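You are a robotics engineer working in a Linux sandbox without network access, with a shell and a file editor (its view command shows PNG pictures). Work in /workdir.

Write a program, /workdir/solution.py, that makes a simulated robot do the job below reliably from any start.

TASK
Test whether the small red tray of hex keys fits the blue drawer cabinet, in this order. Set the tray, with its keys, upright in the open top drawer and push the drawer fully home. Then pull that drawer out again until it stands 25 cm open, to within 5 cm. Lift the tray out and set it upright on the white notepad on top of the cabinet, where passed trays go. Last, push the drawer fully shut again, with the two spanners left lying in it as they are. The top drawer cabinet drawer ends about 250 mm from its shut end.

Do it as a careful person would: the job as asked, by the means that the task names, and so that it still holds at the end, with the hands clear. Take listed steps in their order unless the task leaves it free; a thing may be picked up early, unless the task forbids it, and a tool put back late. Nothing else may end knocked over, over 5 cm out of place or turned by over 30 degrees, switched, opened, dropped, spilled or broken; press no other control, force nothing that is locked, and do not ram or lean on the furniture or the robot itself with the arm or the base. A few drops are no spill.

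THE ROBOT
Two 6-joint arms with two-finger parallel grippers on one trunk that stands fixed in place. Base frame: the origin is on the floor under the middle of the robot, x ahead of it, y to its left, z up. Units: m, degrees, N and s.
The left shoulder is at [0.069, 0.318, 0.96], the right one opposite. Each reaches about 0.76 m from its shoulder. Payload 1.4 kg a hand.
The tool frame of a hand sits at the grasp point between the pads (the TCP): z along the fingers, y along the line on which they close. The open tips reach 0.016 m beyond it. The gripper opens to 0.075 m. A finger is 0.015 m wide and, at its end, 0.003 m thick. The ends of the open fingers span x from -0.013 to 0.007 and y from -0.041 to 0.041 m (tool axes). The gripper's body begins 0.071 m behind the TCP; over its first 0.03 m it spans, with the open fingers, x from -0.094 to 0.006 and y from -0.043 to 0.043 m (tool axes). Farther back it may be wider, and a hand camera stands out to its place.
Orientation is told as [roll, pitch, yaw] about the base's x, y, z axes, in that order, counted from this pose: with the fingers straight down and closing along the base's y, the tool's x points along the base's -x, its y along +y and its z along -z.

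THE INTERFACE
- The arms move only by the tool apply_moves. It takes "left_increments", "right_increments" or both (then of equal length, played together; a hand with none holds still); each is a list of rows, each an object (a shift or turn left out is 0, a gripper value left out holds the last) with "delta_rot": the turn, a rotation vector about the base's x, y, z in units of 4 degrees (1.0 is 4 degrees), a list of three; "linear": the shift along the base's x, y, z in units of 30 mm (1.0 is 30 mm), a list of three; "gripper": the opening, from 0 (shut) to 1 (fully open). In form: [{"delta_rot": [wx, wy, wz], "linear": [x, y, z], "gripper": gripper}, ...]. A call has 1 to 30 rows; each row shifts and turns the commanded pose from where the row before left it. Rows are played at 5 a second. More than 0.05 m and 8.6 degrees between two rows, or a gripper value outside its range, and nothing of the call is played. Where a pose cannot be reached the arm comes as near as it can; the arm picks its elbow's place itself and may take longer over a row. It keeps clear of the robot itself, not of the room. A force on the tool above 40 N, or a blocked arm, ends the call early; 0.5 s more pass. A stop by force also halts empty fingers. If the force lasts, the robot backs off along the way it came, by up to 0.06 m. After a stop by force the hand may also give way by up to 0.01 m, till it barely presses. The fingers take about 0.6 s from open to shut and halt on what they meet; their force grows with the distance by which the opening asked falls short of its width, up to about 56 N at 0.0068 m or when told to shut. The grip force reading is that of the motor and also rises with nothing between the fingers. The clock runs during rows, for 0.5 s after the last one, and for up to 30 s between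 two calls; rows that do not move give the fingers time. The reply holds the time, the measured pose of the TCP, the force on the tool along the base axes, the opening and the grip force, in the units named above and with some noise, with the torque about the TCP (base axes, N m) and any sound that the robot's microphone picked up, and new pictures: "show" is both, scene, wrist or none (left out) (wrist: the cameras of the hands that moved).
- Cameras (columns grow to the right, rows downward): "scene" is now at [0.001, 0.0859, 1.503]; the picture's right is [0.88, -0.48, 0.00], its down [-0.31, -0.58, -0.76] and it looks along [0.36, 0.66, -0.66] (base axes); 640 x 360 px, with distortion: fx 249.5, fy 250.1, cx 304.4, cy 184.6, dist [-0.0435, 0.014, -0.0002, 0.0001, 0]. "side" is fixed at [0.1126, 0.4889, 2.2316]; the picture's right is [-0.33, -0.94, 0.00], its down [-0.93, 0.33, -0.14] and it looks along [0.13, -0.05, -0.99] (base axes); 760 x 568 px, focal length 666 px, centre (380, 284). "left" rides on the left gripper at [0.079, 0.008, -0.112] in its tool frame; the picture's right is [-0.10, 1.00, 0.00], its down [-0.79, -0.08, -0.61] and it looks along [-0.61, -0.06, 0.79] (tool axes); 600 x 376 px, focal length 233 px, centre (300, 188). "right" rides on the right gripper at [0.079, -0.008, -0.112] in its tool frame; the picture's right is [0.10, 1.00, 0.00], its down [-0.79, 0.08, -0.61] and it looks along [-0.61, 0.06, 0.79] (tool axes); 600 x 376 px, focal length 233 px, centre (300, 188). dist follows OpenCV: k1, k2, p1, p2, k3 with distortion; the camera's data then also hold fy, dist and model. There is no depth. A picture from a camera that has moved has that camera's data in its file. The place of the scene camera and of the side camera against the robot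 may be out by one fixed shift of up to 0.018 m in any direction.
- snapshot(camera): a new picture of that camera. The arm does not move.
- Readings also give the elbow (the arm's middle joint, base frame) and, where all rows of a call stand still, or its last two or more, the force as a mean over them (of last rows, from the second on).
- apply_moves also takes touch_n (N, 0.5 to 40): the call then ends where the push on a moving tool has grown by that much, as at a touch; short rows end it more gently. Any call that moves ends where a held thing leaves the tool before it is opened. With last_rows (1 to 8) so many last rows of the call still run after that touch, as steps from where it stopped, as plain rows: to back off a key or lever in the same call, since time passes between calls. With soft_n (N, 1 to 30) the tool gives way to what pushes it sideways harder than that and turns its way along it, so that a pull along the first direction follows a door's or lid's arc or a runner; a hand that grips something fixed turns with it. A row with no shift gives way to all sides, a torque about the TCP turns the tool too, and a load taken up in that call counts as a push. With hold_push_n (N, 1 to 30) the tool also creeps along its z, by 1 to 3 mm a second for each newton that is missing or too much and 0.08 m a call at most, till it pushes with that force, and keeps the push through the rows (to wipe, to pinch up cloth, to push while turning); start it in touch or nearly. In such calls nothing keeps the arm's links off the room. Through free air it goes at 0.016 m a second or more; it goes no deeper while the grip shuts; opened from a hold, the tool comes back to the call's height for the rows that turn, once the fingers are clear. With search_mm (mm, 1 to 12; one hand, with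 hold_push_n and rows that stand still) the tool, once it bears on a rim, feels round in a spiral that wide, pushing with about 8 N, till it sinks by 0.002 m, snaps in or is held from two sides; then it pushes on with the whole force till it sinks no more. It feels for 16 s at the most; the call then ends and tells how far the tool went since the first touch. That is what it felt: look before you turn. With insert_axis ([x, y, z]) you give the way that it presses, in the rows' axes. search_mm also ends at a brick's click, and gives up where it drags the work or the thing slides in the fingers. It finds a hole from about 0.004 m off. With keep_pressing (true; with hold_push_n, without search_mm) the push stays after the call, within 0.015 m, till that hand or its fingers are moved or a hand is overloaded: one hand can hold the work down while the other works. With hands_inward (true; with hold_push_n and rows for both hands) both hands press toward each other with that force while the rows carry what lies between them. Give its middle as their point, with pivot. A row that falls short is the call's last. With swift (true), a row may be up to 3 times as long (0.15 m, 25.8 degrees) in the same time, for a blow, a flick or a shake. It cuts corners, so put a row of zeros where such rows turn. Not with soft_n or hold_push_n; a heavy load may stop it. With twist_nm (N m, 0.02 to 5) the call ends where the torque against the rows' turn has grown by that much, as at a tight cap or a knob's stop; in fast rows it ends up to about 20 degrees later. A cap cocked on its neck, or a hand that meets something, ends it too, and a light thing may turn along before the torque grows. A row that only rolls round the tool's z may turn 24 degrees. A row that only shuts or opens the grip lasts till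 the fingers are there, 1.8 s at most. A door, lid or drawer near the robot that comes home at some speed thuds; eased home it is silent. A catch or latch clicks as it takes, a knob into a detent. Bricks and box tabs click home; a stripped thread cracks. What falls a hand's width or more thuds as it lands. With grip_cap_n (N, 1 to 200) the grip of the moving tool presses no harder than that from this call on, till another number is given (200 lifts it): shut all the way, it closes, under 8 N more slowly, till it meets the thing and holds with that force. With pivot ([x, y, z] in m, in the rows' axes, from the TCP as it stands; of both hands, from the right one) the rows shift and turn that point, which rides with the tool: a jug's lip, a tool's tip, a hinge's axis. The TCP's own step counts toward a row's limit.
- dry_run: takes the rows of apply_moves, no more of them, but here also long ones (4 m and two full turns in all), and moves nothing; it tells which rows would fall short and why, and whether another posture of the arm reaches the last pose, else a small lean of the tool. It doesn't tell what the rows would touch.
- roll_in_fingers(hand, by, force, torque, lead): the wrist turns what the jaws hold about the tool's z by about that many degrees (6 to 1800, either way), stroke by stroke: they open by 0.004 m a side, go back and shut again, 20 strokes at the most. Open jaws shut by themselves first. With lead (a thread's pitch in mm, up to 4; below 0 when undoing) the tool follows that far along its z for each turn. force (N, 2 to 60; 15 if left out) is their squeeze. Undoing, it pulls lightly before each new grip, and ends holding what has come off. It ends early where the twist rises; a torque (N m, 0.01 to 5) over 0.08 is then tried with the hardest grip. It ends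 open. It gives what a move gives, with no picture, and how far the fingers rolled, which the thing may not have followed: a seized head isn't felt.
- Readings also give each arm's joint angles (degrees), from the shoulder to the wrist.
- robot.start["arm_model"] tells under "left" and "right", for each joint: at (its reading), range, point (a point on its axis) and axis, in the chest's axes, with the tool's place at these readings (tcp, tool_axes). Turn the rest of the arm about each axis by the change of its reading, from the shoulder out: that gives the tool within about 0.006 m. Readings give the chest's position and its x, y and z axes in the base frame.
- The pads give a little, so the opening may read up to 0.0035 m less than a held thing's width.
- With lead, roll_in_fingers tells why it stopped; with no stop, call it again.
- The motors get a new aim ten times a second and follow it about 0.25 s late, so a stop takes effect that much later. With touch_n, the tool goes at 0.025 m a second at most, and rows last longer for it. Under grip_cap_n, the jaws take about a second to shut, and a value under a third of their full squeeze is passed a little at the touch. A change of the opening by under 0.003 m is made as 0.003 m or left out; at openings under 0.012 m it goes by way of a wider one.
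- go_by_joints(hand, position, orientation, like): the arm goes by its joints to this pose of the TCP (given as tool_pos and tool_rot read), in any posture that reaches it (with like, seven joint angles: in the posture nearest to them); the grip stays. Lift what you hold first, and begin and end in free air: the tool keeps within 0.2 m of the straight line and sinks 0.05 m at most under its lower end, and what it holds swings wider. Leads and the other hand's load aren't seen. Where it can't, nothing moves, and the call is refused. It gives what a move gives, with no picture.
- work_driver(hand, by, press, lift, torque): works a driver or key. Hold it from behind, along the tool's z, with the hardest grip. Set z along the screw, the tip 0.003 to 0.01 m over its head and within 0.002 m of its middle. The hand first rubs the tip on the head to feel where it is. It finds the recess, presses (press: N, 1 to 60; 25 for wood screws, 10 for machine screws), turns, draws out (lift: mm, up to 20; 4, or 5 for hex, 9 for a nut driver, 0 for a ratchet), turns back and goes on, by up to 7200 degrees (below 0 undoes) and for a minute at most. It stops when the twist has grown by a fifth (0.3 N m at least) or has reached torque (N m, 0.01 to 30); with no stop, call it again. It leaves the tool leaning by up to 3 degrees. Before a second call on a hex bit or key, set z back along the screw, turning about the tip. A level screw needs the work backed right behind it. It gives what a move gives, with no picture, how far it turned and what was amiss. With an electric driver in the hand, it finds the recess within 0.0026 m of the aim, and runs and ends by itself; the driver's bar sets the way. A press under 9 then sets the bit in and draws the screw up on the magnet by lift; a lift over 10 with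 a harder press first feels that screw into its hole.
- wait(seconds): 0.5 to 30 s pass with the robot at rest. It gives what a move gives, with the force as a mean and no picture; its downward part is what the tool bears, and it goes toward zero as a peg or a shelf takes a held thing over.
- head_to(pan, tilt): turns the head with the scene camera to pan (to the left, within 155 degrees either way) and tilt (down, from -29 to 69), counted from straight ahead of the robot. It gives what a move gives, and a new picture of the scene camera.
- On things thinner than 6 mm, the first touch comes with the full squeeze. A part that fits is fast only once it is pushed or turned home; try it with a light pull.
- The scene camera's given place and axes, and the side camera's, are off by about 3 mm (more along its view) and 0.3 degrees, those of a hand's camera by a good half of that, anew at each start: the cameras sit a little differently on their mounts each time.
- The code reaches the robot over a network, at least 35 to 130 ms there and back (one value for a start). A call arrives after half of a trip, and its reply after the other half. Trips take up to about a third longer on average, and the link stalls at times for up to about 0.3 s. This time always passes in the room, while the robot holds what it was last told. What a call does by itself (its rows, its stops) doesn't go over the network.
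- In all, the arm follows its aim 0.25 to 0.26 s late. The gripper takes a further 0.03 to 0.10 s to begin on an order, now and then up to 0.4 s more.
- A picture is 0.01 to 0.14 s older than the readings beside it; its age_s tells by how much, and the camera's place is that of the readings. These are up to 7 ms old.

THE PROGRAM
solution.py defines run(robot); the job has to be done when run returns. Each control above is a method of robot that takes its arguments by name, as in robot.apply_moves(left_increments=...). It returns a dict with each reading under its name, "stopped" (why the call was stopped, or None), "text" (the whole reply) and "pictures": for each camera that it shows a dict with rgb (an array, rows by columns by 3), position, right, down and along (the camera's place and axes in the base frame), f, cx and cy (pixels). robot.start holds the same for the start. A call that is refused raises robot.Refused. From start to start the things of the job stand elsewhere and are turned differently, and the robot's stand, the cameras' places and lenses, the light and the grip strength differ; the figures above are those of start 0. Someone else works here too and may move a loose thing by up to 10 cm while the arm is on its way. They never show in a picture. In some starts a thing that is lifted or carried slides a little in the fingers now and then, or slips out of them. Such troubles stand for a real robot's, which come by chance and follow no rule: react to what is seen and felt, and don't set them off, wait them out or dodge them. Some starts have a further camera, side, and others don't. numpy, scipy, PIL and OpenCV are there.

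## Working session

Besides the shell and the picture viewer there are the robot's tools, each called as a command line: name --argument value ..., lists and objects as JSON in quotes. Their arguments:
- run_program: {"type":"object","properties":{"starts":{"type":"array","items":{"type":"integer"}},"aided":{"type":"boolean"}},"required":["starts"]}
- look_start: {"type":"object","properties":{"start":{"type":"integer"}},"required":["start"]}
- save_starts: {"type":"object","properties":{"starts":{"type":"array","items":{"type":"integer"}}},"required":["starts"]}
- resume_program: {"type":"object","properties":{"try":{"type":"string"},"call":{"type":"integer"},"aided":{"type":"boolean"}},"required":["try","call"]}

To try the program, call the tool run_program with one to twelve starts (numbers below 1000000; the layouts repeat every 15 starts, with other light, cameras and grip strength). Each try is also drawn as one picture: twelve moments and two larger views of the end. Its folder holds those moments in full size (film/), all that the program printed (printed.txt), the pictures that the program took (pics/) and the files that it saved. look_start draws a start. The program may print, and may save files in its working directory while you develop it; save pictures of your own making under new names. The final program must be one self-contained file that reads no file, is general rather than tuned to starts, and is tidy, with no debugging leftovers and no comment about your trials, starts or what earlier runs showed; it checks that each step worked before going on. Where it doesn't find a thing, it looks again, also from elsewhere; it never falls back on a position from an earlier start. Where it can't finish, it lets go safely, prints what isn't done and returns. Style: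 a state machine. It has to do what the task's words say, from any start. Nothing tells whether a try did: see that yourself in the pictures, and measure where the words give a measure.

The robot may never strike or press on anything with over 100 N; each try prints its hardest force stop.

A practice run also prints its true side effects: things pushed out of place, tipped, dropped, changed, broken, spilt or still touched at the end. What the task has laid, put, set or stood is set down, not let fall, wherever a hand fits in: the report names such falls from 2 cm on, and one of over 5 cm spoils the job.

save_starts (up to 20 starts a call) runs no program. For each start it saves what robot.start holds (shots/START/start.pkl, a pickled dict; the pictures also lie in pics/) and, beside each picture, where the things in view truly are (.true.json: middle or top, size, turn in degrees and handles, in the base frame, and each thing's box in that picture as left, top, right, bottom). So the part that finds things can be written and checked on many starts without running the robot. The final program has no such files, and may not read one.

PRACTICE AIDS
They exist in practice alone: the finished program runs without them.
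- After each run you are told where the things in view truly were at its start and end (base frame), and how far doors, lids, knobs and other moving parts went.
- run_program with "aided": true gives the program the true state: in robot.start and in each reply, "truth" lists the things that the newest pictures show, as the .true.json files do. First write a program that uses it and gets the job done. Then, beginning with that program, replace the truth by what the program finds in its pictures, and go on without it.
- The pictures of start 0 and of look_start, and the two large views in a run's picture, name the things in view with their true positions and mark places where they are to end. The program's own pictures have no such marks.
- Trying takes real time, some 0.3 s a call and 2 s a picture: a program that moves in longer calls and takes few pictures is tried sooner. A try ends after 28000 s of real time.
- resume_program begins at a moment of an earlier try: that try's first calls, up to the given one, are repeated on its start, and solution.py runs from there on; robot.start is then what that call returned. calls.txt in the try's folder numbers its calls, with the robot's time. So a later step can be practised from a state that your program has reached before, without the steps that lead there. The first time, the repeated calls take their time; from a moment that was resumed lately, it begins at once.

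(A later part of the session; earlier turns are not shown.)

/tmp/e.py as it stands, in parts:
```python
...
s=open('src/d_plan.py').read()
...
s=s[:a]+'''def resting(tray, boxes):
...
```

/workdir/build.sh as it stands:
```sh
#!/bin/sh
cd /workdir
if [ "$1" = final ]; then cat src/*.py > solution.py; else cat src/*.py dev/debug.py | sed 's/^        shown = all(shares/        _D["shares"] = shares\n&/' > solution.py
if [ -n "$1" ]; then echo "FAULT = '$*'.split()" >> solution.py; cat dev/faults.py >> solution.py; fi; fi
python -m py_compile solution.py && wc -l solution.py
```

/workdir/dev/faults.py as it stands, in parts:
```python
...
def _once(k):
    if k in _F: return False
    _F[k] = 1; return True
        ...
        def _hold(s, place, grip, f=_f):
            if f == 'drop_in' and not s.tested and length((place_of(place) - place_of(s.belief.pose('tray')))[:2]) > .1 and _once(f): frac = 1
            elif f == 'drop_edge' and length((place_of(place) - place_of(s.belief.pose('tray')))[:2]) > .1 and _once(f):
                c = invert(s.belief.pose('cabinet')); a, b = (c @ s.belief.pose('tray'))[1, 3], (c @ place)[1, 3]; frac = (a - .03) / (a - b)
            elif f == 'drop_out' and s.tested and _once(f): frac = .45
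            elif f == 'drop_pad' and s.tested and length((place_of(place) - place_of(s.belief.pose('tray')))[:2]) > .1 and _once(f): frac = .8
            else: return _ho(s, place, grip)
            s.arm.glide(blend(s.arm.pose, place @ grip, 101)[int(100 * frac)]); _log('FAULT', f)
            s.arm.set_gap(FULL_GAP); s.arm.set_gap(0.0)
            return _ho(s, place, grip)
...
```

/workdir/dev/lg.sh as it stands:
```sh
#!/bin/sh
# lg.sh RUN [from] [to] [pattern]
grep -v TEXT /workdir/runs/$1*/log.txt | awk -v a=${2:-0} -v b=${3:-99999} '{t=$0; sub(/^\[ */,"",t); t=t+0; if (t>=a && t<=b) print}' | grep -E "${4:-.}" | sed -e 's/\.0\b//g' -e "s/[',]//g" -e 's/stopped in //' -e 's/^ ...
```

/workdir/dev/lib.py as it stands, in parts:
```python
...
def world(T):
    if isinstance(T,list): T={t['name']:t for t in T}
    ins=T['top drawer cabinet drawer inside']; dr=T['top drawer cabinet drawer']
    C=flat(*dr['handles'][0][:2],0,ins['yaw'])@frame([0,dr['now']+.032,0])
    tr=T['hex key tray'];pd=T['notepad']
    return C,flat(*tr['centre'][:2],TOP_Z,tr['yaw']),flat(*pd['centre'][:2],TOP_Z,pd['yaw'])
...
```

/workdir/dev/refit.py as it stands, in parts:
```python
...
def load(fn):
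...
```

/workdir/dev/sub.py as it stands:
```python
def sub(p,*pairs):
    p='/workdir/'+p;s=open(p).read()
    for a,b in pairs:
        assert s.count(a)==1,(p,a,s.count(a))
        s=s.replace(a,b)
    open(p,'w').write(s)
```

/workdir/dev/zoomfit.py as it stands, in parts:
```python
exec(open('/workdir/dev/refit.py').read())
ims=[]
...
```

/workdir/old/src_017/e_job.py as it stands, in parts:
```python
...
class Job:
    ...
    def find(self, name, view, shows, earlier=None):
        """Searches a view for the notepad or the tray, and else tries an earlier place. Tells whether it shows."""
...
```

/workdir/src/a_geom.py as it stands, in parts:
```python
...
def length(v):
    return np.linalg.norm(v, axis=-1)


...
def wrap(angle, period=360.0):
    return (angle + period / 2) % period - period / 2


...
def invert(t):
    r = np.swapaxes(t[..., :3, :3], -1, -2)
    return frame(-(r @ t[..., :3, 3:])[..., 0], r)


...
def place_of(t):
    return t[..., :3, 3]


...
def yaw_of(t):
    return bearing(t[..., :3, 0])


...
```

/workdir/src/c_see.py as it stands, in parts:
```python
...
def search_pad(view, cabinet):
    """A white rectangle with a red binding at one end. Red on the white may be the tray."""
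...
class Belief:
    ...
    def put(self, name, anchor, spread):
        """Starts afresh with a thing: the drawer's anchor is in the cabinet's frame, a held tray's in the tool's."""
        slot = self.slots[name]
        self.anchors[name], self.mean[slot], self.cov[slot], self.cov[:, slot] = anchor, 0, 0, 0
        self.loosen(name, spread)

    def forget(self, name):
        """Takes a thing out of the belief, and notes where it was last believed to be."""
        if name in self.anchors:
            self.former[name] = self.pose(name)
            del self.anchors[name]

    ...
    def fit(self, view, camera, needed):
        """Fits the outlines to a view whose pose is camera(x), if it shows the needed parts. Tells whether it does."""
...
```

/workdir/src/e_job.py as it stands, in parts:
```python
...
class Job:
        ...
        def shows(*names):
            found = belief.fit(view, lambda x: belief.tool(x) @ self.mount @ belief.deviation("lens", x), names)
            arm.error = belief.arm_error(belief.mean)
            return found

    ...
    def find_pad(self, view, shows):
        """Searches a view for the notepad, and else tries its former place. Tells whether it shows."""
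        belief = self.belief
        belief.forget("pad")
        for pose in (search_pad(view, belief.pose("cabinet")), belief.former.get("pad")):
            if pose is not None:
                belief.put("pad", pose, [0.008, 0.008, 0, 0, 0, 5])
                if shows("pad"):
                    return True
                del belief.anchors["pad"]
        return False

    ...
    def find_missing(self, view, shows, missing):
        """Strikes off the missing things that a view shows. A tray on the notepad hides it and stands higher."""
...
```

```bash
cd /workdir && for r in 006_start1 012_start14 013_start7 014_start31 017_start1; do echo == $r; grep -B3 -A1 "held thing left" runs/$r/log.txt | head -5 | sed -e 's/\.0\b//g' -e "s/[',]//g" | cut -c1-200; done; W=200 dev/lg.sh 025_start9 230 380 '>>|TROUBLE'
```

```text
== 006_start1
[  47.8]   fit007 W [tray] {cab: 0.17 dra: 0.99 pad: 0.68 tra: 0.97} tray [253.4 135.2 959.8] y-1 t0.2 err[-2 4 -0] -1 T0 | pad [36.9 188.9 960] y-34 t0 err[-1 -1 0] 1 T0 | open 252.2 (250) dq [-1.1 0
[  50]     #25 r n4 tip [252.9 133.8 963.6] lag [-1 1.4 -1.5] F [0.9 -0.6 -0.5] gap 0.0631 q [-19 37 64 51 -43 -53]  
[  50] >> carry 
[  52.5]    TEXT [stopped in row 5 (right hand): the held thing left the tool; the commanded pose is now the measured one]
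[  52.5]     #26 r n5 tip [254.8 134 992.3] lag [0.7 1.3 -2.1] F [-0.4 -0.7 -0.5] gap 0 q [-19 38 56 58 -43 -52]  stopped in row 5 (right hand): the held thing left the tool; the commanded pose is now
== 012_start14
[ 208.1]     #60 r n6 tip [275 159.3 990.3] lag [-3.8 0.6 2] F [2.1 -7.1 -3.6] gap 0.0636 q [-22 45 43 68 -45 -58]  
[ 208.1]   fit035 W [tray] {cab: 0.56 dra: 0.84 pad: 0.67 tra: 1} tray [257.2 164.4 992.8] y1 t1 err[1 5 5] 1 T0 | pad [143 320.5 960] y86 t0 err[-1 4 0] -1 T0 | open 249.6 (250) dq [-0.7 -1 0.6 0 -0.
[ 208.1] >> hold_over 
[ 211.4]    TEXT [stopped in row 11 (right hand): the held thing left the tool; the commanded pose is now the measured one]
[ 212.2]     #63 r n18 tip [205.5 83.8 998.3] lag [-36.3 -47.2 5.6] F [-0.3 -0.3 -0.7] gap 0 q [-9 27 73 42 -36 -38]  
== 013_start7
[  80.4]     #32 r n4 tip [281.5 85.4 964.8] lag [-1 0.8 -6.9] F [2.6 -5.6 -0.2] gap 0.0628 q [-22 38 62 43 -37 -39]  
[  80.4] >> hold_over 
[  82]     #33 r n5 tip [283.8 85.5 988] lag [-2.4 2.8 1.9] F [1.2 -4.7 -0.8] gap 0.0628 q [-23 40 53 51 -37 -39]  
[  83.3]    TEXT [stopped in row 3 (right hand): the held thing left the tool; the commanded pose is now the measured one]
[  84.1]     #35 r n3 tip [280 90.6 996.5] lag [-2.8 -0.4 11.4] F [-1.1 -1.1 0.1] gap 0 q [-22 40 52 50 -37 -40]  
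== 014_start31
[  41.7]   fit009 W [tray] {cab: 0.99 pad: 1 tra: 1} tray [255.3 133.9 960] y0 t0.1 err[0 -2 -0] 0 T0 | pad [36.5 194.8 960] y-34 t0 err[-2 0 0] 1 T0 | open 249.2 (250) dq [0.2 1.1 -0.9 1.9 -1.6 0]
[  44.2]     #18 r n4 tip [255.8 134.4 965.2] lag [-1.7 -0.2 -6.7] F [1.1 -2.7 0.4] gap 0.0628 q [-18 35 66 49 -43 -50]  
[  44.2] >> hold_over 
[  46.5]    TEXT [stopped in row 5 (right hand): the held thing left the tool; the commanded pose is now the measured one]
[  47.2]     #20 r n5 tip [256.1 135.3 992.7] lag [-2.7 -0.6 -2.6] F [0.2 -2.5 -1] gap 0 q [-18 37 57 57 -42 -51]  
== 017_start1
[  43.9]     #17 r n6 tip [255.7 133.5 992.2] lag [-2.1 0.2 0.8] F [5.5 -9.8 -5.8] gap 0.0631 q [-17 43 43 70 -37 -53]  
[  43.9]   fit009 W [tray] {cab: 0.87 dra: 0.97 pad: 0.89 tra: 0.97} tray [257.8 136.5 991.3] y-1 t0.5 err[3 2 0] -1 T0 | pad [36.6 194.2 960] y-35 t0 err[-2 -0 0] 0 T0 | open 249.9 (250) dq [-2 0.8 -
[  43.9] >> hold_over 
[  48.1]    TEXT [stopped in row 11 (right hand): the held thing left the tool; the commanded pose is now the measured one]
[  49]     #20 r n29 tip [221.6 61.2 994] lag [-81 -175.7 5] F [0.8 -0.4 0] gap 0 q [-9 30 65 60 -36 -51]  
[235.3] >> look 
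[248] >> pass_tray tray [141.8 -100.4 837] y139 t0 err[-0 -0 -0] -0 T0 | pad [-25.7 177 960] y-30 t0 err[-2 1 0] -1 T0 | open 253.2 (253.5)
[248] >> turn_tray 
[248] >> take 
[280.5] >> set_down 
[288.6] >> look 
[298.5] >> pass_tray tray [33.5 -77.2 837] y169 t0 err[-2 -0 -0] -1 T0 | pad [-25.9 177.1 960] y-29 t0 err[-2 1 0] -0 T0 | open 253.1 (253.5)
[298.5] >> take 
[322.2] >> hold_over 
[327.8] >> hold_over 
[332.9] >> set_down 
[342.1] >> look 
[349] >> nudge tray [48.5 107.8 967.3] y137 t3.4 err[4 -6 2] -1 T4 | pad [-25.4 177.1 960] y-29 t0 err[-1 1 0] -0 T0 | open 253.1 (253.5)
```

```bash
cd /workdir && W=200 dev/lg.sh 025_start9 200 300 '>>|TROUBLE|fit' | head -30; ls runs/025_start9 | head -5
```

```text
[200.5] fit031 S [tray] {cab: 1 dra: 1 pad: 1} tray [141.9 -96.3 -143] y140 t0 err[-0 -250 -980] 1 T0 | pad [-25.6 177.1 960] y-29 t0 err[-2 1 0] -0 T0 | open 0.4 (0.2) 
[200.5] fit032 S [tray] {cab: 1 dra: 1 pad: 1} tray [141.9 -96.3 -143] y140 t0 err[-0 -250 -980] 1 T0 | pad [-25.6 177.1 960] y-29 t0 err[-2 1 0] -0 T0 | open 0.4 (0.2) 
[200.5] >> pull pad [-25.6 177.1 960] y-29 t0 err[-2 1 0] -0 T0 | open 0.4 (0.2)
[215.6] fit033 W [] {cab: 1 dra: 1} pad [-25.6 177.1 960] y-29 t0 err[-2 1 0] -0 T0 | open 0.2 (0.2) dq [-0.1 0.4 -0.5 2.9 -2.4 0.2]
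[217.4] fit034 W [] {cab: 1 dra: 0.96} pad [-25.6 177.1 960] y-29 t0 err[-2 1 0] -0 T0 | open 0.4 (0.2) dq [-0.1 0.6 -0.4 2.6 -2.3 0]
[235.3] >> look 
[248] fit038 S [tray] {cab: 0.99 dra: 0.99 pad: 1 tra: 1} tray [141.8 -100.4 837] y139 t0 err[-0 -0 -0] -0 T0 | pad [-25.7 177 960] y-30 t0 err[-2 1 0] -1 T0 | open 253.2 (253.5) 
[248] >> pass_tray tray [141.8 -100.4 837] y139 t0 err[-0 -0 -0] -0 T0 | pad [-25.7 177 960] y-30 t0 err[-2 1 0] -1 T0 | open 253.2 (253.5)
[248] >> turn_tray 
[248] >> take 
[261.5] fit039 W [tray] {cab: 1 dra: 0.83 tra: 1} tray [143.3 -101.4 837] y139 t0 err[1 -1 0] 0 T0 | pad [-25.7 177 960] y-30 t0 err[-2 1 -0] -1 T0 | open 253 (253.5) dq [0.1 1 -0.7 2.2 -2.4 0.3]
[264.1] fit040 W [tray] {dra: 0.96 tra: 1} tray [145.2 -103.2 837] y139 t0 err[3 -3 0] 0 T0 | pad [-25.7 177 960] y-30 t0 err[-2 1 -0] -1 T0 | open 252.9 (253.5) dq [0.2 0.8 -0.6 2.6 -2.5 0.4]
[267.7] fit041 W [tray] {dra: 0.91 tra: 1} tray [143.5 -103.6 837.1] y139 t0 err[1 -4 0] 0 T0 | pad [-25.7 177 960] y-30 t0 err[-2 1 -0] -1 T0 | open 253 (253.5) dq [0 0.7 -0.6 2.5 -2.7 0.7]
[280.5] >> set_down 
[288.6] >> look 
[298.5] fit045 S [tray] {cab: 0.99 dra: 1 pad: 1 tra: 1} tray [33.5 -77.2 837] y169 t0 err[-2 -0 -0] -1 T0 | pad [-25.9 177.1 960] y-29 t0 err[-2 1 0] -0 T0 | open 253.1 (253.5) 
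[298.5] >> pass_tray tray [33.5 -77.2 837] y169 t0 err[-2 -0 -0] -1 T0 | pad [-25.9 177.1 960] y-29 t0 err[-2 1 0] -0 T0 | open 253.1 (253.5)
[298.5] >> take 
calls.txt
film
film.png
fit001.pkl
fit002.pkl
```

```bash
cd /workdir && W=200 dev/lg.sh 025_start9 298 470 '>>|TROUBLE|END' | head -30;  W=220 dev/lg.sh 025_start9 267 290 '#'
```

```text
[298.5] >> pass_tray tray [33.5 -77.2 837] y169 t0 err[-2 -0 -0] -1 T0 | pad [-25.9 177.1 960] y-29 t0 err[-2 1 0] -0 T0 | open 253.1 (253.5)
[298.5] >> take 
[322.2] >> hold_over 
[327.8] >> hold_over 
[332.9] >> set_down 
[342.1] >> look 
[349] >> nudge tray [48.5 107.8 967.3] y137 t3.4 err[4 -6 2] -1 T4 | pad [-25.4 177.1 960] y-29 t0 err[-1 1 0] -0 T0 | open 253.1 (253.5)
[398.2] >> look 
[405.8] >> pass_tray tray [-16.5 188.5 968] y149 t0 err[3 2 0] 3 T0 | pad [-32 179 960] y-23 t0 err[-7 2 0] 6 T0 | open 253.1 (253.5)
[405.8] >> turn_tray 
[405.8] !! TROUBLE turn_tray the tray is out of reach
[405.8] !! TROUBLE pass_tray the tray is out of reach
[405.8] >> let_go tray [-16.5 188.5 968] y149 t0 err[3 2 0] 3 T0 | pad [-32 179 960] y-23 t0 err[-7 2 0] 6 T0 | open 253.1 (253.5)
[413.8] >> look 
[416.2] >> push tray [-16.4 188.5 968] y149 t0 err[3 1 0] 3 T0 | pad [-32.6 179.1 960] y-23 t0 err[-8 2 0] 6 T0 | open 253.2 (253.5)
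[451.1] >> look 
[461.7] END tray [-16.6 188.3 968] y149 t0 err[2 1 0] 3 T0 | pad [-32.3 178.8 960] y-23 t0 err[-7 2 0] 6 T0 | open 0.2 (-0)
[267.7] #97 r n3 tip [175.6 -130.6 840] lag [-0.7 -1.1 -4.3] F [0.6 0.7 1.3] gap 0.0746 q [-29 24 105 27 5 11] 
[269.8] #99 r n4 tip [174.7 -129.3 840.5] lag [-0.1 -1.3 -4.1] F [0.4 -0.5 1.6] gap 0.0634 q [-29 24 106 26 5 11] 
[275.1] #100 r n24 tip [138.2 -114.1 856.9] lag [-4.9 3.1 2.4] F [4.3 -2.3 -1.5] gap 0.0634 q [-29 31 89 36 -1 -1] 
[280.5] #101 r n24 tip [81 -87.4 862.1] lag [-4.6 2.4 1.1] F [5.4 -4 -2.2] gap 0.0634 q [-29 46 65 46 -8 -17] 
[283.7] #102 r n13 tip [77.8 -86.8 840.8] lag [-1.3 0.4 -6.7] F [-3.6 1.4 2.6] gap 0.0634 q [-29 46 68 41 -8 -17] 
[285.2] #103 r n4 tip [77.9 -87.1 840.3] lag [-1.4 0.7 -6.2] F [4.6 -2.4 1] gap 0.0749 q [-29 47 68 41 -8 -17] 
[288.6] #104 r n14 tip [94.3 -91.1 893] lag [-1.3 2.3 10.2] F [-1 0 -1.7] gap 0.0749 q [-30 41 65 50 -8 -17] 
```

```bash
cd /workdir && W=230 dev/lg.sh 025_start9 380 420 'fit'; cat dev/refit.py; cat dev/t_scene.py; cat dev/common.py
```

```text
[381.3] fit059 W [tray pad] {cab: 0.98 pad: 0.96 tra: 0.99} tray [14.2 163.5 968.1] y136 t0.1 err[0 1 0] 0 T0 | pad [-24.1 180.5 960] y-29 t0 err[1 3 -0] 0 T0 | open 253.1 (253.5) dq [-0 0.6 0.2 2.2 -2.6 0.4]
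[390.5] fit060 W [tray pad] {cab: 1 pad: 0.97 tra: 0.99} tray [-7.4 180.3 968.1] y144 t0.1 err[1 0 0] 1 T0 | pad [-24.3 179.5 960] y-29 t0 err[1 2 -0] 0 T0 | open 253.1 (253.5) dq [-0 0.8 0.1 2.1 -2.5 0.5]
[398.2] fit061 W [tray pad] {cab: 1 pad: 0.79 tra: 1} tray [-18 187.6 968.1] y147 t0.1 err[1 1 0] 1 T0 | pad [-24.4 178.6 960] y-29 t0 err[1 2 -0] 0 T0 | open 253.1 (253.5) dq [-0 0.8 0.1 2 -2.5 0.6]
[405.8] fit064 S [pad] {cab: 0.99 dra: 0.99 pad: 0.39} pad [-40.8 162 960] y-8 t0 err[-16 -15 0] 21 T0 | open 253.1 (253.5) 
[405.8] fit065 S [pad] {cab: 0.99 dra: 0.99 pad: 0.66} pad [-24.4 178.6 960] y-29 t0 err[1 2 -0] 0 T0 | open 253.1 (253.5) 
[405.8] fit066 S [tray] {cab: 0.99 dra: 0.99 tra: 0.49} tray [19.2 178 960] y64 t0 err[38 -9 -8] -82 T0 | open 253.1 (253.5) 
[405.8] fit067 S [tray] {cab: 0.99 dra: 0.99 tra: 0.83} tray [-25.7 200.3 960] y148 t0 err[-7 13 -8] 2 T0 | open 253.1 (253.5) 
[405.8] fit069 S [tray] {cab: 0.99 dra: 0.99 pad: 0.92 tra: 0.98} tray [-16.5 188.5 968] y149 t0 err[3 2 0] 3 T0 | pad [-32 179 960] y-23 t0 err[-7 2 0] 6 T0 | open 253.1 (253.5) 
[416.2] fit072 S [pad] {cab: 0.99 dra: 1 pad: 0.42} pad [-40.8 162 960] y-8 t0 err[-16 -15 -0] 21 T0 | open 253.1 (253.5) 
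[416.2] fit073 S [pad] {cab: 0.99 dra: 1 pad: 0.62} pad [-32 179 960] y-23 t0 err[-7 2 0] 6 T0 | open 253.1 (253.5) 
[416.2] fit074 S [tray] {cab: 0.99 dra: 1 tra: 0.52} tray [19.2 178 960] y64 t0 err[38 -9 -8] -82 T0 | open 253.1 (253.5) 
[416.2] fit075 S [tray] {cab: 0.99 dra: 1 tra: 0.82} tray [-25.4 200.3 960] y148 t0 err[-6 13 -8] 2 T0 | open 253.1 (253.5) 
[416.2] fit077 S [tray] {cab: 0.99 dra: 1 pad: 0.87 tra: 0.97} tray [-16.4 188.5 968] y149 t0 err[3 1 0] 3 T0 | pad [-32.6 179.1 960] y-23 t0 err[-8 2 0] 6 T0 | open 253.2 (253.5) 
import re
src=''.join(open(f).read() for f in sorted(__import__('glob').glob('/workdir/src/*.py')))
exec(open('/workdir/dev/lib.py').read())
_D={}
exec(re.sub(r'(?m)^        shown = all\(shares','        _D["shares"] = shares\n        shown = all(shares',src))
def load(fn):
    f=pickle.load(open(fn,'rb'));b=Belief();b.mean,b.cov,b.anchors,b.holding=f['mean'].copy(),f['cov'].copy(),dict(f['anchors']),f['holding']
    v=View(f['pic']);v.hidden=f['hidden'];given=v.pose
    if f['side']:
        class A(Kinematics):
            q=property(lambda s:s.inverse(f['read'])+s.error)
        b.arm=A(f['start'],f['side'])
    cam=(lambda x:b.tool(x)@f['mount']@b.deviation('lens',x)) if f['wrist'] else (lambda x:b.head_camera(given,x))
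    return f,b,v,cam
def sh(): return ' '.join(f'{k[:3]}{v:.2f}' for k,v in sorted(_D.pop('shares',{}).items()))
def wrist_fits(run):
    return [int(m) for m in re.findall(r'fit(\d+) W',open(run+'/log.txt').read())]
exec(open('/workdir/dev/lib.py').read())
ims=[]
for s in sorted(int(x) for x in os.listdir('shots')):
    st=pickle.load(open(f'shots/{s}/start.pkl','rb'));C,tray,pad=world(truth_of(s));t0=time.time()
    v=View(st['pictures']['scene']);given=v.pose
    for side in('left','right'):
        a=Arm(Rb(st),side);tool,joints,motor=a.chain(a.q)
        for p,q in zip(joints,joints[1:]+[motor]): v.hide(np.array([p,q]),0.045*v.focal[0]/length(q-place_of(v.pose)))
        v.hide(np.vstack([motor,apply(tool,np.vstack([PALM_POINTS,HAND_BALLS[:,:3],finger_points(.075,1),finger_points(.075,-1)]))]),10)
    b=Belief();c=search_cabinet(v)
    if c is None: print(s,'no cabinet');continue
    b.put('cabinet',c,[.03,.03,0,0,0,3]);cam=lambda x:b.head_camera(given,x)
    o=search_opening(v,c);b.put('drawer',frame([0,-o,0]),[0,.02,0,0,0,0])
    sh=b.fit(v,cam,['cabinet'],3);c=b.pose('cabinet')
    p=search_pad(v,c)
    if p is not None: b.put('pad',p,[.01,.01,0,0,0,5])
    t=search_tray(v,c,b.boxes())
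    if t is not None: b.put('tray',t,[.01,.01,0,0,0,5])
    sh=b.fit(v,cam,['cabinet'],2);c=b.pose('cabinet')
    rel=lambda n,T,per:diff(invert(c)@b.pose(n),invert(C)@T,per)[[0,1,3]] if n in b.anchors else None
    print(s,'cab',diff(c,C)[[0,1,3]],'open %.3f %.4f'%(o,-(invert(c)@b.pose('drawer'))[1,3]),'pad',rel('pad',pad,360),'tray',rel('tray',tray,180),{k:round(float(x),2) for k,x in sorted(sh.items())},'hz %.1f'%(1000*b.mean[b.slots['head']][2]),'%.1fs'%(time.time()-t0))
    ims.append(draw(v,st['pictures']['scene']['rgb'],b.boxes()))
montage(ims[:12],3,'dev/z.png')
import pickle,json,glob,numpy as np,cv2
def truth(s):
    T={}
    for f in glob.glob(f'/workdir/shots/{s}/pics/*.true.json'):
        for t in json.load(open(f))['things']: T[t['name']]=t
    return T
def load(s): return pickle.load(open(f'/workdir/shots/{s}/start.pkl','rb'))
def cabframe(T):
    ins=T['top drawer cabinet drawer inside']; dr=T['top drawer cabinet drawer']
    a=np.radians(ins['yaw']); u=np.array([np.cos(a),np.sin(a),0]); v=np.array([-np.sin(a),np.cos(a),0])
    o=np.array(dr['handles'][0])*[1,1,0]+v*dr['now']
    return o,np.c_[u,v,[0,0,1]]
def proj(p,X):
    d=np.asarray(X,float)-p['position']
    z=d@p['along']; x=d@p['right']/z; y=d@p['down']/z
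    k=p.get('dist')
    if k is not None:
        r2=x*x+y*y; g=1+k[0]*r2+k[1]*r2*r2+k[4]*r2**3
        x,y=x*g+2*k[2]*x*y+k[3]*(r2+2*x*x), y*g+k[2]*(r2+2*y*y)+2*k[3]*x*y
    return np.stack([p['f']*x+p['cx'],p.get('fy',p['f'])*y+p['cy']],-1)
def rect(p,o,R,z,ur,vr,res):
    U,V=np.meshgrid(np.arange(ur[0],ur[1],res),np.arange(vr[1],vr[0],-res))
    X=o+np.stack([U,V,np.full_like(U,z)],-1)@R.T
    m=proj(p,X).astype(np.float32)
    return cv2.remap(p['rgb'],m[...,0]-.5,m[...,1]-.5,cv2.INTER_CUBIC)
```

```bash
cd /workdir && cat dev/lib.py | head -40; cat > dev/t_onpad.py <<'E'
import sys,glob
exec(open('/workdir/dev/refit.py').read())
class J(Job):
    def __init__(s,b): s.belief=b; s.clutter=1
def run_one(fn,prev,mode):
    f,b,v,cam=load(fn); g=pickle.load(open(prev,'rb'))
    pb=load(prev)[1]
    b.holding=False
    T=f['truth']; ins=T['top drawer cabinet drawer inside']; dr=T['top drawer cabinet drawer']
    b.former={}
    c=invert(pb.pose('cabinet'))
    for n in('pad','tray'):
        b.anchors.pop(n,None)
        if n in pb.anchors: b.former[n]=b.pose('cabinet')@c@pb.pose(n)
    j=J(b); v.pose=cam(b.mean)
    if mode:
        def find_pad(view,shows):
            b.forget('pad')
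            for pose in (b.former.get('pad'),search_pad(view,b.pose('cabinet'))):
                if pose is not None:
                    b.put('pad',pose,[.008,.008,0,0,0,5])
                    if shows('pad'): return True
                    del b.anchors['pad']
            return False
        j.find_pad=find_pad
    miss={'pad','tray'}
    j.find_missing(v,lambda *n:b.fit(v,cam,n),miss)
    if miss: return str(miss)
    d=(place_of(b.pose('tray'))-place_of(b.pose('pad')))[:2]-(np.array(T['hex key tray']['centre'])-T['notepad']['centre'])[:2]
    return '%.1f mm yaw %.0f'%(1000*length(d),wrap(yaw_of(b.pose('pad'))-T['notepad']['yaw']))
for r in sorted(sum((glob.glob(f'runs/{a}*') for a in sys.argv[1:]),[])):
    L=open(r+'/log.txt').read()
    tail=L[max(L.rfind('>> nudge'),L.rfind('>> set_down')):]
    k=tail.find('>> look'); 
    if k<0: continue
    n=int(re.search(r'fit(\d+) S \[.tray',tail[k:]).group(1))
    w=int(re.findall(r'fit(\d+) W',L[:len(L)-len(tail)+k])[-1])
    if '>> nudge' not in tail: continue
    print(r,n,w,[run_one(f'{r}/fit{n:03d}.pkl',f'{r}/fit{n-1:03d}.pkl' if 0 else f'{r}/fit{w:03d}.pkl',m) for m in(0,1)],flush=True)
E
python dev/t_onpad.py 024 025 2>&1 | tail -20
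```

```text
import sys,pickle,glob,json,time,os
exec(''.join(open(f).read() for f in sorted(glob.glob('/workdir/src/*.py'))))
np.set_printoptions(precision=1,suppress=True,linewidth=220)
def truth_of(s):
    T={}
    for f in glob.glob(f'/workdir/shots/{s}/pics/*.true.json'):
        for t in json.load(open(f))['things']: T[t['name']]=t
    return T
def world(T):
    if isinstance(T,list): T={t['name']:t for t in T}
    ins=T['top drawer cabinet drawer inside']; dr=T['top drawer cabinet drawer']
    C=flat(*dr['handles'][0][:2],0,ins['yaw'])@frame([0,dr['now']+.032,0])
    tr=T['hex key tray'];pd=T['notepad']
    return C,flat(*tr['centre'][:2],TOP_Z,tr['yaw']),flat(*pd['centre'][:2],TOP_Z,pd['yaw'])
def draw(view,rgb,boxes,gamma=.7,s=1):
    im=(255*(rgb[...,::-1]/255.)**gamma).astype(np.uint8).copy()
    im[(cv2.morphologyEx(view.hidden,cv2.MORPH_GRADIENT,np.ones((2,2),np.uint8))>0)]=(255,128,0)
    im=cv2.resize(im,None,fx=s,fy=s,interpolation=cv2.INTER_CUBIC)
    P,parts,col,N=outline(view,boxes)
    for p,c in zip(view.project(P),col):
        cv2.circle(im,tuple(np.round((p+.5)*s-.5).astype(int)),0,{'red':(0,255,0),'white':(255,0,255),'blue':(0,255,255)}[c],1)
    return im
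def montage(ims,cols,out):
    h=max(i.shape[0] for i in ims);w=max(i.shape[1] for i in ims);M=np.zeros(((len(ims)+cols-1)//cols*h,cols*w,3),np.uint8)
    for k,i in enumerate(ims): M[k//cols*h:k//cols*h+i.shape[0],k%cols*w:k%cols*w+i.shape[1]]=i
    cv2.imwrite(out,M)
class Rb:
    def __init__(s,start): s.start=start
def diff(A,B,per=360):
    D=invert(B)@A; return np.r_[place_of(D)*1000,wrap(yaw_of(D),per)]
runs/024_start11 54 49 ['2.9 mm yaw -1', '3.1 mm yaw -1']
runs/024_start12 59 55 ['2.3 mm yaw 0', '2.4 mm yaw 0']
runs/024_start4 54 50 ['2.1 mm yaw -1', '2.2 mm yaw -1']
runs/024_start7 61 57 ['4.3 mm yaw 0', '4.0 mm yaw 0']
runs/024_start9 56 51 ['6.2 mm yaw -0', '6.2 mm yaw -0']
runs/025_start1 53 49 ['2.4 mm yaw -1', '2.3 mm yaw -1']
runs/025_start5 56 52 ['3.0 mm yaw -1', '2.9 mm yaw -1']
runs/025_start7 65 60 ['3.7 mm yaw 0', '3.5 mm yaw 0']
runs/025_start9 66 61 ['9.3 mm yaw 6', '5.8 mm yaw -0']
```

```bash
cd /workdir && cp -r src old/src_025 && python - <<'E'
exec(open('dev/sub.py').read())
sub('src/e_job.py',
('"""Searches a view for the notepad, and else tries its former place. Tells whether it shows."""','"""Tries the notepad\'s last place, and else searches the view for it. Tells whether it shows."""'),
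('for pose in (search_pad(view, belief.pose("cabinet")), belief.former.get("pad")):','for pose in (belief.former.get("pad"), search_pad(view, belief.pose("cabinet"))):'))
s=open('dev/faults.py').read()
s=s.replace("elif f == 'drop_out' and s.tested and _once(f): frac = .45","elif f == 'drop_out' and s.tested and length((place_of(place) - place_of(s.belief.pose('tray')))[:2]) > .1 and _once(f): frac = .1")
open('dev/faults.py','w').write(s)
E
./build.sh drop_out
```

```text
1693 solution.py
```

run_program --starts '[2,3,6,8]' --aided true

```text
start 2: the program ran to its end; ended at 307 s after 113 calls; force stops 0; side effects: none; picture: runs/026_start2/film.png
truly, at the start (base frame, m): hex key tray middle [0.519, -0.385, 0.969], turned -135.0 degrees; top drawer cabinet drawer inside top [0.608, -0.113, 0.837], turned -135.0 degrees; top drawer cabinet drawer middle [0.541, -0.046, 0.863], slid to 0.2499 (shut 0.0, open 0.375); notepad middle [0.697, -0.243, 0.964], turned 101.0 degrees; 6 mm hex key middle [0.514, -0.384, 0.967], turned -135.0 degrees; 5 mm hex key middle [0.525, -0.385, 0.966], turned -135.0 degrees; 4 mm hex key middle [0.535, -0.387, 0.966], turned -135.0 degrees; paint brush middle [0.368, -0.509, 0.868], turned -45.0 degrees; adjustable spanner middle [0.567, 0.026, 0.845], turned -147.0 degrees; blank flange middle [0.269, -0.58, 0.871], turned -135.0 degrees; spanner middle [0.643, -0.141, 0.841], turned -103.0 degrees; grease tin middle [0.141, -0.636, 0.877], turned -135.0 degrees; second drawer cabinet drawer middle [0.718, -0.223, 0.755], slid to 0.0 (shut 0.0, open 0.375)
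truly, at the end (base frame, m): hex key tray middle [0.697, -0.246, 0.977], turned -172.0 degrees; top drawer cabinet drawer inside top [0.784, -0.289, 0.837], turned -135.0 degrees; top drawer cabinet drawer middle [0.718, -0.223, 0.863], slid to 0.0002 (shut 0.0, open 0.375); notepad middle [0.697, -0.243, 0.964], turned 101.0 degrees; blank flange middle [0.269, -0.58, 0.871], turned -135.0 degrees; paint brush middle [0.368, -0.509, 0.868], turned -45.0 degrees; grease tin middle [0.141, -0.636, 0.877], turned -135.0 degrees; bronze bush middle [0.064, -0.742, 0.87], turned -135.0 degrees; bronze bush middle [0.106, -0.785, 0.87], turned -135.0 degrees
truly, parts that move: top drawer cabinet drawer slides from 0 (shut) to 375 (open) mm: 249.9 at the start, -0 to 253.2 on the way, 0.2 at the end; second drawer cabinet drawer slides from 0 (shut) to 375 (open) mm: 0 at the start, 0 to 0 on the way, 0 at the end; third drawer cabinet drawer slides from 0 (shut) to 375 (open) mm: 0 at the start, 0 to 0 on the way, 0 at the end; fourth drawer cabinet drawer slides from 0 (shut) to 375 (open) mm: 0 at the start, 0 to 0 on the way, 0 at the end
While trying to set the tray on the notepad: the fingers do not hold the tray.
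Done: the tray fits the drawer and stands on the notepad, and the drawer is shut.
{'FOLD': 1, 'LOOK': 0, 'STOW': 1, 'PUSH': 2, 'PULL': 1, 'PASS': 2, 'NUDGE': 0, 'DONE': 0} cpu 37

start 3: the program ran to its end; ended at 371 s after 145 calls; force stops 0; side effects: none; picture: runs/026_start3/film.png
truly, at the start (base frame, m): hex key tray middle [0.563, -0.346, 0.969], turned -135.0 degrees; top drawer cabinet drawer inside top [0.643, -0.148, 0.837], turned -135.0 degrees; top drawer cabinet drawer middle [0.577, -0.082, 0.863], slid to 0.25 (shut 0.0, open 0.375); notepad middle [0.82, -0.293, 0.964], turned 174.0 degrees; blank flange middle [0.304, -0.615, 0.871], turned -135.0 degrees; grease tin middle [0.177, -0.672, 0.877], turned -135.0 degrees; paint brush middle [0.403, -0.544, 0.868], turned -45.0 degrees; bronze bush middle [0.057, -0.735, 0.87], turned -135.0 degrees; bronze bush middle [0.099, -0.778, 0.87], turned -135.0 degrees; 6 mm hex key middle [0.558, -0.346, 0.967], turned -135.0 degrees; 5 mm hex key middle [0.569, -0.347, 0.966], turned -135.0 degrees; adjustable spanner middle [0.603, -0.009, 0.845], turned -147.0 degrees; 4 mm hex key middle [0.579, -0.349, 0.966], turned -135.0 degrees; measuring jug middle [0.361, -0.884, 0.932], turned 65.0 degrees; oil can middle [0.523, -0.792, 0.953], turned -125.0 degrees
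truly, at the end (base frame, m): hex key tray middle [0.822, -0.304, 0.977], turned 175.0 degrees; top drawer cabinet drawer middle [0.753, -0.258, 0.863], slid to -0.0 (shut 0.0, open 0.375); notepad middle [0.822, -0.293, 0.964], turned 174.0 degrees; blank flange middle [0.304, -0.615, 0.871], turned -135.0 degrees; paint brush middle [0.403, -0.544, 0.868], turned -45.0 degrees; grease tin middle [0.177, -0.672, 0.877], turned -135.0 degrees; bronze bush middle [0.057, -0.735, 0.87], turned -135.0 degrees; bronze bush middle [0.099, -0.778, 0.87], turned -135.0 degrees
truly, parts that move: top drawer cabinet drawer slides from 0 (shut) to 375 (open) mm: 250 at the start, -0 to 253 on the way, -0 at the end; second drawer cabinet drawer slides from 0 (shut) to 375 (open) mm: 0 at the start, 0 to 0 on the way, 0 at the end; third drawer cabinet drawer slides from 0 (shut) to 375 (open) mm: 0 at the start, 0 to 0 on the way, 0 at the end; fourth drawer cabinet drawer slides from 0 (shut) to 375 (open) mm: 0 at the start, 0 to 0 on the way, 0 at the end
While trying to set the tray on the notepad: the fingers do not hold the tray.
Done: the tray fits the drawer and stands on the notepad, and the drawer is shut.
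{'FOLD': 1, 'LOOK': 0, 'STOW': 1, 'PUSH': 2, 'PULL': 1, 'PASS': 3, 'NUDGE': 1, 'DONE': 0} cpu 48

start 6: the program ran to its end; ended at 371 s after 141 calls; force stops 0; side effects: none; picture: runs/026_start6/film.png
truly, at the start (base frame, m): hex key tray middle [0.557, -0.423, 0.969], turned -135.0 degrees; top drawer cabinet drawer inside top [0.643, -0.148, 0.837], turned -135.0 degrees; top drawer cabinet drawer middle [0.577, -0.082, 0.863], slid to 0.25 (shut 0.0, open 0.375); notepad middle [0.82, -0.29, 0.964], turned -60.0 degrees; blank flange middle [0.304, -0.615, 0.871], turned -135.0 degrees; grease tin middle [0.177, -0.672, 0.877], turned -135.0 degrees; paint brush middle [0.403, -0.544, 0.868], turned -45.0 degrees; bronze bush middle [0.057, -0.735, 0.87], turned -135.0 degrees; bronze bush middle [0.099, -0.778, 0.87], turned -135.0 degrees; bronze bush middle [0.141, -0.82, 0.87], turned -135.0 degrees; 6 mm hex key middle [0.553, -0.422, 0.967], turned -135.0 degrees; 5 mm hex key middle [0.563, -0.424, 0.966], turned -135.0 degrees; 4 mm hex key middle [0.573, -0.425, 0.966], turned -135.0 degrees; adjustable spanner middle [0.603, -0.009, 0.845], turned -147.0 degrees; measuring jug middle [0.361, -0.884, 0.932], turned 65.0 degrees; oil can middle [0.523, -0.792, 0.953], turned -125.0 degrees
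truly, at the end (base frame, m): hex key tray middle [0.776, -0.249, 0.977], turned -176.0 degrees; top drawer cabinet drawer middle [0.753, -0.258, 0.863], slid to -0.0 (shut 0.0, open 0.375); notepad middle [0.773, -0.249, 0.964], turned -60.0 degrees; blank flange middle [0.304, -0.615, 0.871], turned -135.0 degrees; grease tin middle [0.177, -0.672, 0.877], turned -135.0 degrees; paint brush middle [0.403, -0.544, 0.868], turned -45.0 degrees; bronze bush middle [0.057, -0.735, 0.87], turned -135.0 degrees; bronze bush middle [0.099, -0.778, 0.87], turned -135.0 degrees; bronze bush middle [0.141, -0.82, 0.87], turned -135.0 degrees
truly, parts that move: top drawer cabinet drawer slides from 0 (shut) to 375 (open) mm: 250 at the start, -0 to 252.9 on the way, -0 at the end; second drawer cabinet drawer slides from 0 (shut) to 375 (open) mm: 0 at the start, 0 to 0 on the way, 0 at the end; third drawer cabinet drawer slides from 0 (shut) to 375 (open) mm: 0 at the start, 0 to 0 on the way, 0 at the end; fourth drawer cabinet drawer slides from 0 (shut) to 375 (open) mm: 0 at the start, 0 to 0 on the way, 0 at the end
While trying to set the tray on the notepad: the fingers do not hold the tray.
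Done: the tray fits the drawer and stands on the notepad, and the drawer is shut.
{'FOLD': 1, 'LOOK': 0, 'STOW': 1, 'PUSH': 2, 'PULL': 1, 'PASS': 3, 'NUDGE': 1, 'DONE': 0} cpu 49

start 8: the program ran to its end; ended at 301 s after 112 calls; force stops 0; side effects: none; picture: runs/026_start8/film.png
truly, at the start (base frame, m): hex key tray middle [0.549, -0.29, 0.969], turned -135.0 degrees; top drawer cabinet drawer inside top [0.643, -0.077, 0.837], turned -135.0 degrees; top drawer cabinet drawer middle [0.577, -0.011, 0.863], slid to 0.25 (shut 0.0, open 0.375); notepad middle [0.725, -0.286, 0.964], turned -42.0 degrees; paint brush middle [0.403, -0.474, 0.868], turned -45.0 degrees; 6 mm hex key middle [0.544, -0.289, 0.967], turned -135.0 degrees; blank flange middle [0.304, -0.544, 0.871], turned -135.0 degrees; 5 mm hex key middle [0.554, -0.291, 0.966], turned -135.0 degrees; 4 mm hex key middle [0.565, -0.292, 0.966], turned -135.0 degrees; adjustable spanner middle [0.603, 0.062, 0.845], turned -147.0 degrees; grease tin middle [0.177, -0.601, 0.877], turned -135.0 degrees; spanner middle [0.678, -0.105, 0.841], turned -103.0 degrees; bronze bush middle [0.057, -0.665, 0.87], turned -135.0 degrees
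truly, at the end (base frame, m): hex key tray middle [0.715, -0.288, 0.977], turned -178.0 degrees; top drawer cabinet drawer middle [0.753, -0.188, 0.863], slid to 0.0002 (shut 0.0, open 0.375); notepad middle [0.725, -0.286, 0.964], turned -42.0 degrees; blank flange middle [0.304, -0.544, 0.871], turned -135.0 degrees; grease tin middle [0.177, -0.601, 0.877], turned -135.0 degrees; paint brush middle [0.403, -0.474, 0.868], turned -45.0 degrees; bronze bush middle [0.057, -0.665, 0.87], turned -135.0 degrees; bronze bush middle [0.099, -0.707, 0.87], turned -135.0 degrees; bronze bush middle [0.141, -0.75, 0.87], turned -135.0 degrees
truly, parts that move: top drawer cabinet drawer slides from 0 (shut) to 375 (open) mm: 250 at the start, 0.2 to 253.2 on the way, 0.2 at the end; second drawer cabinet drawer slides from 0 (shut) to 375 (open) mm: 0 at the start, 0 to 0 on the way, 0 at the end; third drawer cabinet drawer slides from 0 (shut) to 375 (open) mm: 0 at the start, 0 to 0 on the way, 0 at the end; fourth drawer cabinet drawer slides from 0 (shut) to 375 (open) mm: 0 at the start, 0 to 0 on the way, 0 at the end
While trying to set the tray on the notepad: the fingers do not hold the tray.
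Done: the tray fits the drawer and stands on the notepad, and the drawer is shut.
{'FOLD': 1, 'LOOK': 0, 'STOW': 1, 'PUSH': 2, 'PULL': 1, 'PASS': 2, 'NUDGE': 0, 'DONE': 0} cpu 37
```

```bash
cd /workdir && ./build.sh drop_edge
```

```text
1693 solution.py
```

run_program --starts '[10,14,0,2]' --aided true

```text
start 10: the program ran to its end; ended at 310 s after 117 calls; force stops 0; side effects: none; picture: runs/027_start10/film.png
truly, at the start (base frame, m): hex key tray middle [0.569, -0.364, 0.969], turned -135.0 degrees; top drawer cabinet drawer inside top [0.643, -0.077, 0.837], turned -135.0 degrees; top drawer cabinet drawer middle [0.577, -0.011, 0.863], slid to 0.25 (shut 0.0, open 0.375); notepad middle [0.707, -0.376, 0.964], turned -43.0 degrees; paint brush middle [0.403, -0.474, 0.868], turned -45.0 degrees; blank flange middle [0.304, -0.544, 0.871], turned -135.0 degrees; 6 mm hex key middle [0.565, -0.363, 0.967], turned -135.0 degrees; 5 mm hex key middle [0.575, -0.365, 0.966], turned -135.0 degrees; 4 mm hex key middle [0.585, -0.366, 0.966], turned -135.0 degrees; adjustable spanner middle [0.603, 0.062, 0.845], turned -147.0 degrees; grease tin middle [0.177, -0.601, 0.877], turned -135.0 degrees; spanner middle [0.678, -0.105, 0.841], turned -103.0 degrees; bronze bush middle [0.057, -0.665, 0.87], turned -135.0 degrees
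truly, at the end (base frame, m): hex key tray middle [0.713, -0.377, 0.977], turned -177.0 degrees; top drawer cabinet drawer inside top [0.82, -0.254, 0.837], turned -135.0 degrees; top drawer cabinet drawer middle [0.753, -0.188, 0.863], slid to -0.0 (shut 0.0, open 0.375); notepad middle [0.707, -0.376, 0.964], turned -43.0 degrees; blank flange middle [0.304, -0.544, 0.871], turned -135.0 degrees; grease tin middle [0.177, -0.601, 0.877], turned -135.0 degrees; paint brush middle [0.403, -0.474, 0.868], turned -45.0 degrees; bronze bush middle [0.057, -0.665, 0.87], turned -135.0 degrees; bronze bush middle [0.099, -0.707, 0.87], turned -135.0 degrees; bronze bush middle [0.141, -0.75, 0.87], turned -135.0 degrees
truly, parts that move: top drawer cabinet drawer slides from 0 (shut) to 375 (open) mm: 250 at the start, -0 to 255.1 on the way, -0 at the end; second drawer cabinet drawer slides from 0 (shut) to 375 (open) mm: 0 at the start, 0 to 0 on the way, 0 at the end; third drawer cabinet drawer slides from 0 (shut) to 375 (open) mm: 0 at the start, 0 to 0 on the way, 0 at the end; fourth drawer cabinet drawer slides from 0 (shut) to 375 (open) mm: 0 at the start, 0 to 0 on the way, 0 at the end
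While trying to set the tray in the drawer: the fingers do not hold the tray.
Done: the tray fits the drawer and stands on the notepad, and the drawer is shut.
{'FOLD': 1, 'LOOK': 0, 'STOW': 2, 'PUSH': 2, 'PULL': 1, 'PASS': 1, 'NUDGE': 0, 'DONE': 0} cpu 40

start 14: the program ran to its end; ended at 365 s after 140 calls; force stops 0; side effects: none; picture: runs/027_start14/film.png
truly, at the start (base frame, m): hex key tray middle [0.598, -0.393, 0.969], turned -135.0 degrees; top drawer cabinet drawer inside top [0.643, -0.077, 0.837], turned -135.0 degrees; top drawer cabinet drawer middle [0.577, -0.011, 0.863], slid to 0.25 (shut 0.0, open 0.375); notepad middle [0.786, -0.423, 0.964], turned -48.0 degrees; paint brush middle [0.403, -0.474, 0.868], turned -45.0 degrees; blank flange middle [0.304, -0.544, 0.871], turned -135.0 degrees; 6 mm hex key middle [0.594, -0.392, 0.967], turned -135.0 degrees; 5 mm hex key middle [0.604, -0.394, 0.966], turned -135.0 degrees; adjustable spanner middle [0.603, 0.062, 0.845], turned -147.0 degrees; 4 mm hex key middle [0.614, -0.395, 0.966], turned -135.0 degrees; grease tin middle [0.177, -0.601, 0.877], turned -135.0 degrees; spanner middle [0.678, -0.105, 0.841], turned -103.0 degrees; bronze bush middle [0.057, -0.665, 0.87], turned -135.0 degrees
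truly, at the end (base frame, m): hex key tray middle [0.786, -0.417, 0.977], turned 172.0 degrees; top drawer cabinet drawer inside top [0.82, -0.254, 0.837], turned -135.0 degrees; top drawer cabinet drawer middle [0.753, -0.188, 0.863], slid to -0.0 (shut 0.0, open 0.375); notepad middle [0.786, -0.423, 0.964], turned -49.0 degrees; grease tin middle [0.177, -0.601, 0.877], turned -135.0 degrees; blank flange middle [0.304, -0.544, 0.871], turned -135.0 degrees; bronze bush middle [0.057, -0.665, 0.87], turned -135.0 degrees; paint brush middle [0.403, -0.474, 0.868], turned -45.0 degrees; bronze bush middle [0.099, -0.707, 0.87], turned -135.0 degrees; bronze bush middle [0.141, -0.75, 0.87], turned -135.0 degrees
truly, parts that move: top drawer cabinet drawer slides from 0 (shut) to 375 (open) mm: 250 at the start, -0 to 253 on the way, -0 at the end; second drawer cabinet drawer slides from 0 (shut) to 375 (open) mm: 0 at the start, 0 to 0 on the way, 0 at the end; third drawer cabinet drawer slides from 0 (shut) to 375 (open) mm: 0 at the start, 0 to 0 on the way, 0 at the end; fourth drawer cabinet drawer slides from 0 (shut) to 375 (open) mm: 0 at the start, 0 to 0 on the way, 0 at the end
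While trying to set the tray in the drawer: the fingers do not hold the tray.
Done: the tray fits the drawer and stands on the notepad, and the drawer is shut.
{'FOLD': 1, 'LOOK': 0, 'STOW': 2, 'PUSH': 2, 'PULL': 1, 'PASS': 1, 'NUDGE': 1, 'DONE': 0} cpu 44

start 0: the program ran to its end; ended at 488 s after 168 calls; force stops 0; side effects: none; picture: runs/027_start0/film.png
truly, at the start (base frame, m): hex key tray middle [0.434, 0.687, 0.969], turned -45.0 degrees; top drawer cabinet drawer inside top [0.218, 0.784, 0.837], turned -45.0 degrees; top drawer cabinet drawer middle [0.152, 0.718, 0.863], slid to 0.25 (shut 0.0, open 0.375); notepad middle [0.301, 0.895, 0.964], turned -91.0 degrees; adjustable spanner middle [0.079, 0.744, 0.845], turned -57.0 degrees; spanner middle [0.247, 0.82, 0.841], turned -13.0 degrees; 6 mm hex key middle [0.433, 0.683, 0.967], turned -45.0 degrees; 5 mm hex key middle [0.435, 0.693, 0.966], turned -45.0 degrees; 4 mm hex key middle [0.436, 0.703, 0.966], turned -45.0 degrees; second drawer cabinet drawer middle [0.329, 0.895, 0.755], slid to 0.0 (shut 0.0, open 0.375); third drawer cabinet drawer middle [0.329, 0.895, 0.647], slid to 0.0 (shut 0.0, open 0.375); paint brush middle [0.615, 0.544, 0.868], turned 45.0 degrees
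truly, at the end (base frame, m): hex key tray middle [0.299, 0.897, 0.977], turned 53.0 degrees; top drawer cabinet drawer middle [0.329, 0.895, 0.863], slid to -0.0 (shut 0.0, open 0.375); notepad middle [0.301, 0.895, 0.964], turned -91.0 degrees
truly, parts that move: top drawer cabinet drawer slides from 0 (shut) to 375 (open) mm: 250 at the start, -0 to 257.3 on the way, -0 at the end; second drawer cabinet drawer slides from 0 (shut) to 375 (open) mm: 0 at the start, 0 to 0 on the way, 0 at the end; third drawer cabinet drawer slides from 0 (shut) to 375 (open) mm: 0 at the start, 0 to 0 on the way, 0 at the end; bath lid turns from 0 (shut) to 100 (open) degrees: -0 at the start, -0 to -0 on the way, -0 at the end; fourth drawer cabinet drawer slides from 0 (shut) to 375 (open) mm: 0 at the start, 0 to 0 on the way, 0 at the end
While trying to set the tray in the drawer: the fingers do not hold the tray.
Done: the tray fits the drawer and stands on the notepad, and the drawer is shut.
{'FOLD': 1, 'LOOK': 0, 'STOW': 3, 'PUSH': 2, 'PULL': 1, 'PASS': 1, 'NUDGE': 0, 'DONE': 0} cpu 46

start 2: the program ran to its end; ended at 303 s after 112 calls; force stops 0; side effects: none; picture: runs/027_start2/film.png
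truly, at the start (base frame, m): hex key tray middle [0.519, -0.385, 0.969], turned -135.0 degrees; top drawer cabinet drawer inside top [0.608, -0.113, 0.837], turned -135.0 degrees; top drawer cabinet drawer middle [0.541, -0.046, 0.863], slid to 0.2499 (shut 0.0, open 0.375); notepad middle [0.697, -0.243, 0.964], turned 101.0 degrees; 6 mm hex key middle [0.514, -0.384, 0.967], turned -135.0 degrees; 5 mm hex key middle [0.525, -0.385, 0.966], turned -135.0 degrees; 4 mm hex key middle [0.535, -0.387, 0.966], turned -135.0 degrees; paint brush middle [0.368, -0.509, 0.868], turned -45.0 degrees; adjustable spanner middle [0.567, 0.026, 0.845], turned -147.0 degrees; blank flange middle [0.269, -0.58, 0.871], turned -135.0 degrees; spanner middle [0.643, -0.141, 0.841], turned -103.0 degrees; grease tin middle [0.141, -0.636, 0.877], turned -135.0 degrees; second drawer cabinet drawer middle [0.718, -0.223, 0.755], slid to 0.0 (shut 0.0, open 0.375)
truly, at the end (base frame, m): hex key tray middle [0.701, -0.246, 0.977], turned -170.0 degrees; top drawer cabinet drawer inside top [0.784, -0.289, 0.837], turned -135.0 degrees; top drawer cabinet drawer middle [0.718, -0.223, 0.863], slid to -0.0 (shut 0.0, open 0.375); notepad middle [0.697, -0.243, 0.964], turned 101.0 degrees; blank flange middle [0.269, -0.58, 0.871], turned -135.0 degrees; paint brush middle [0.368, -0.509, 0.868], turned -45.0 degrees; grease tin middle [0.141, -0.636, 0.877], turned -135.0 degrees; bronze bush middle [0.064, -0.742, 0.87], turned -135.0 degrees; bronze bush middle [0.106, -0.785, 0.87], turned -135.0 degrees
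truly, parts that move: top drawer cabinet drawer slides from 0 (shut) to 375 (open) mm: 249.9 at the start, -0 to 252.6 on the way, -0 at the end; second drawer cabinet drawer slides from 0 (shut) to 375 (open) mm: 0 at the start, 0 to 0 on the way, 0 at the end; third drawer cabinet drawer slides from 0 (shut) to 375 (open) mm: 0 at the start, 0 to 0 on the way, 0 at the end; fourth drawer cabinet drawer slides from 0 (shut) to 375 (open) mm: 0 at the start, 0 to 0 on the way, 0 at the end
While trying to set the tray in the drawer: the fingers do not hold the tray.
Done: the tray fits the drawer and stands on the notepad, and the drawer is shut.
{'FOLD': 1, 'LOOK': 0, 'STOW': 2, 'PUSH': 2, 'PULL': 1, 'PASS': 1, 'NUDGE': 0, 'DONE': 0} cpu 39
```

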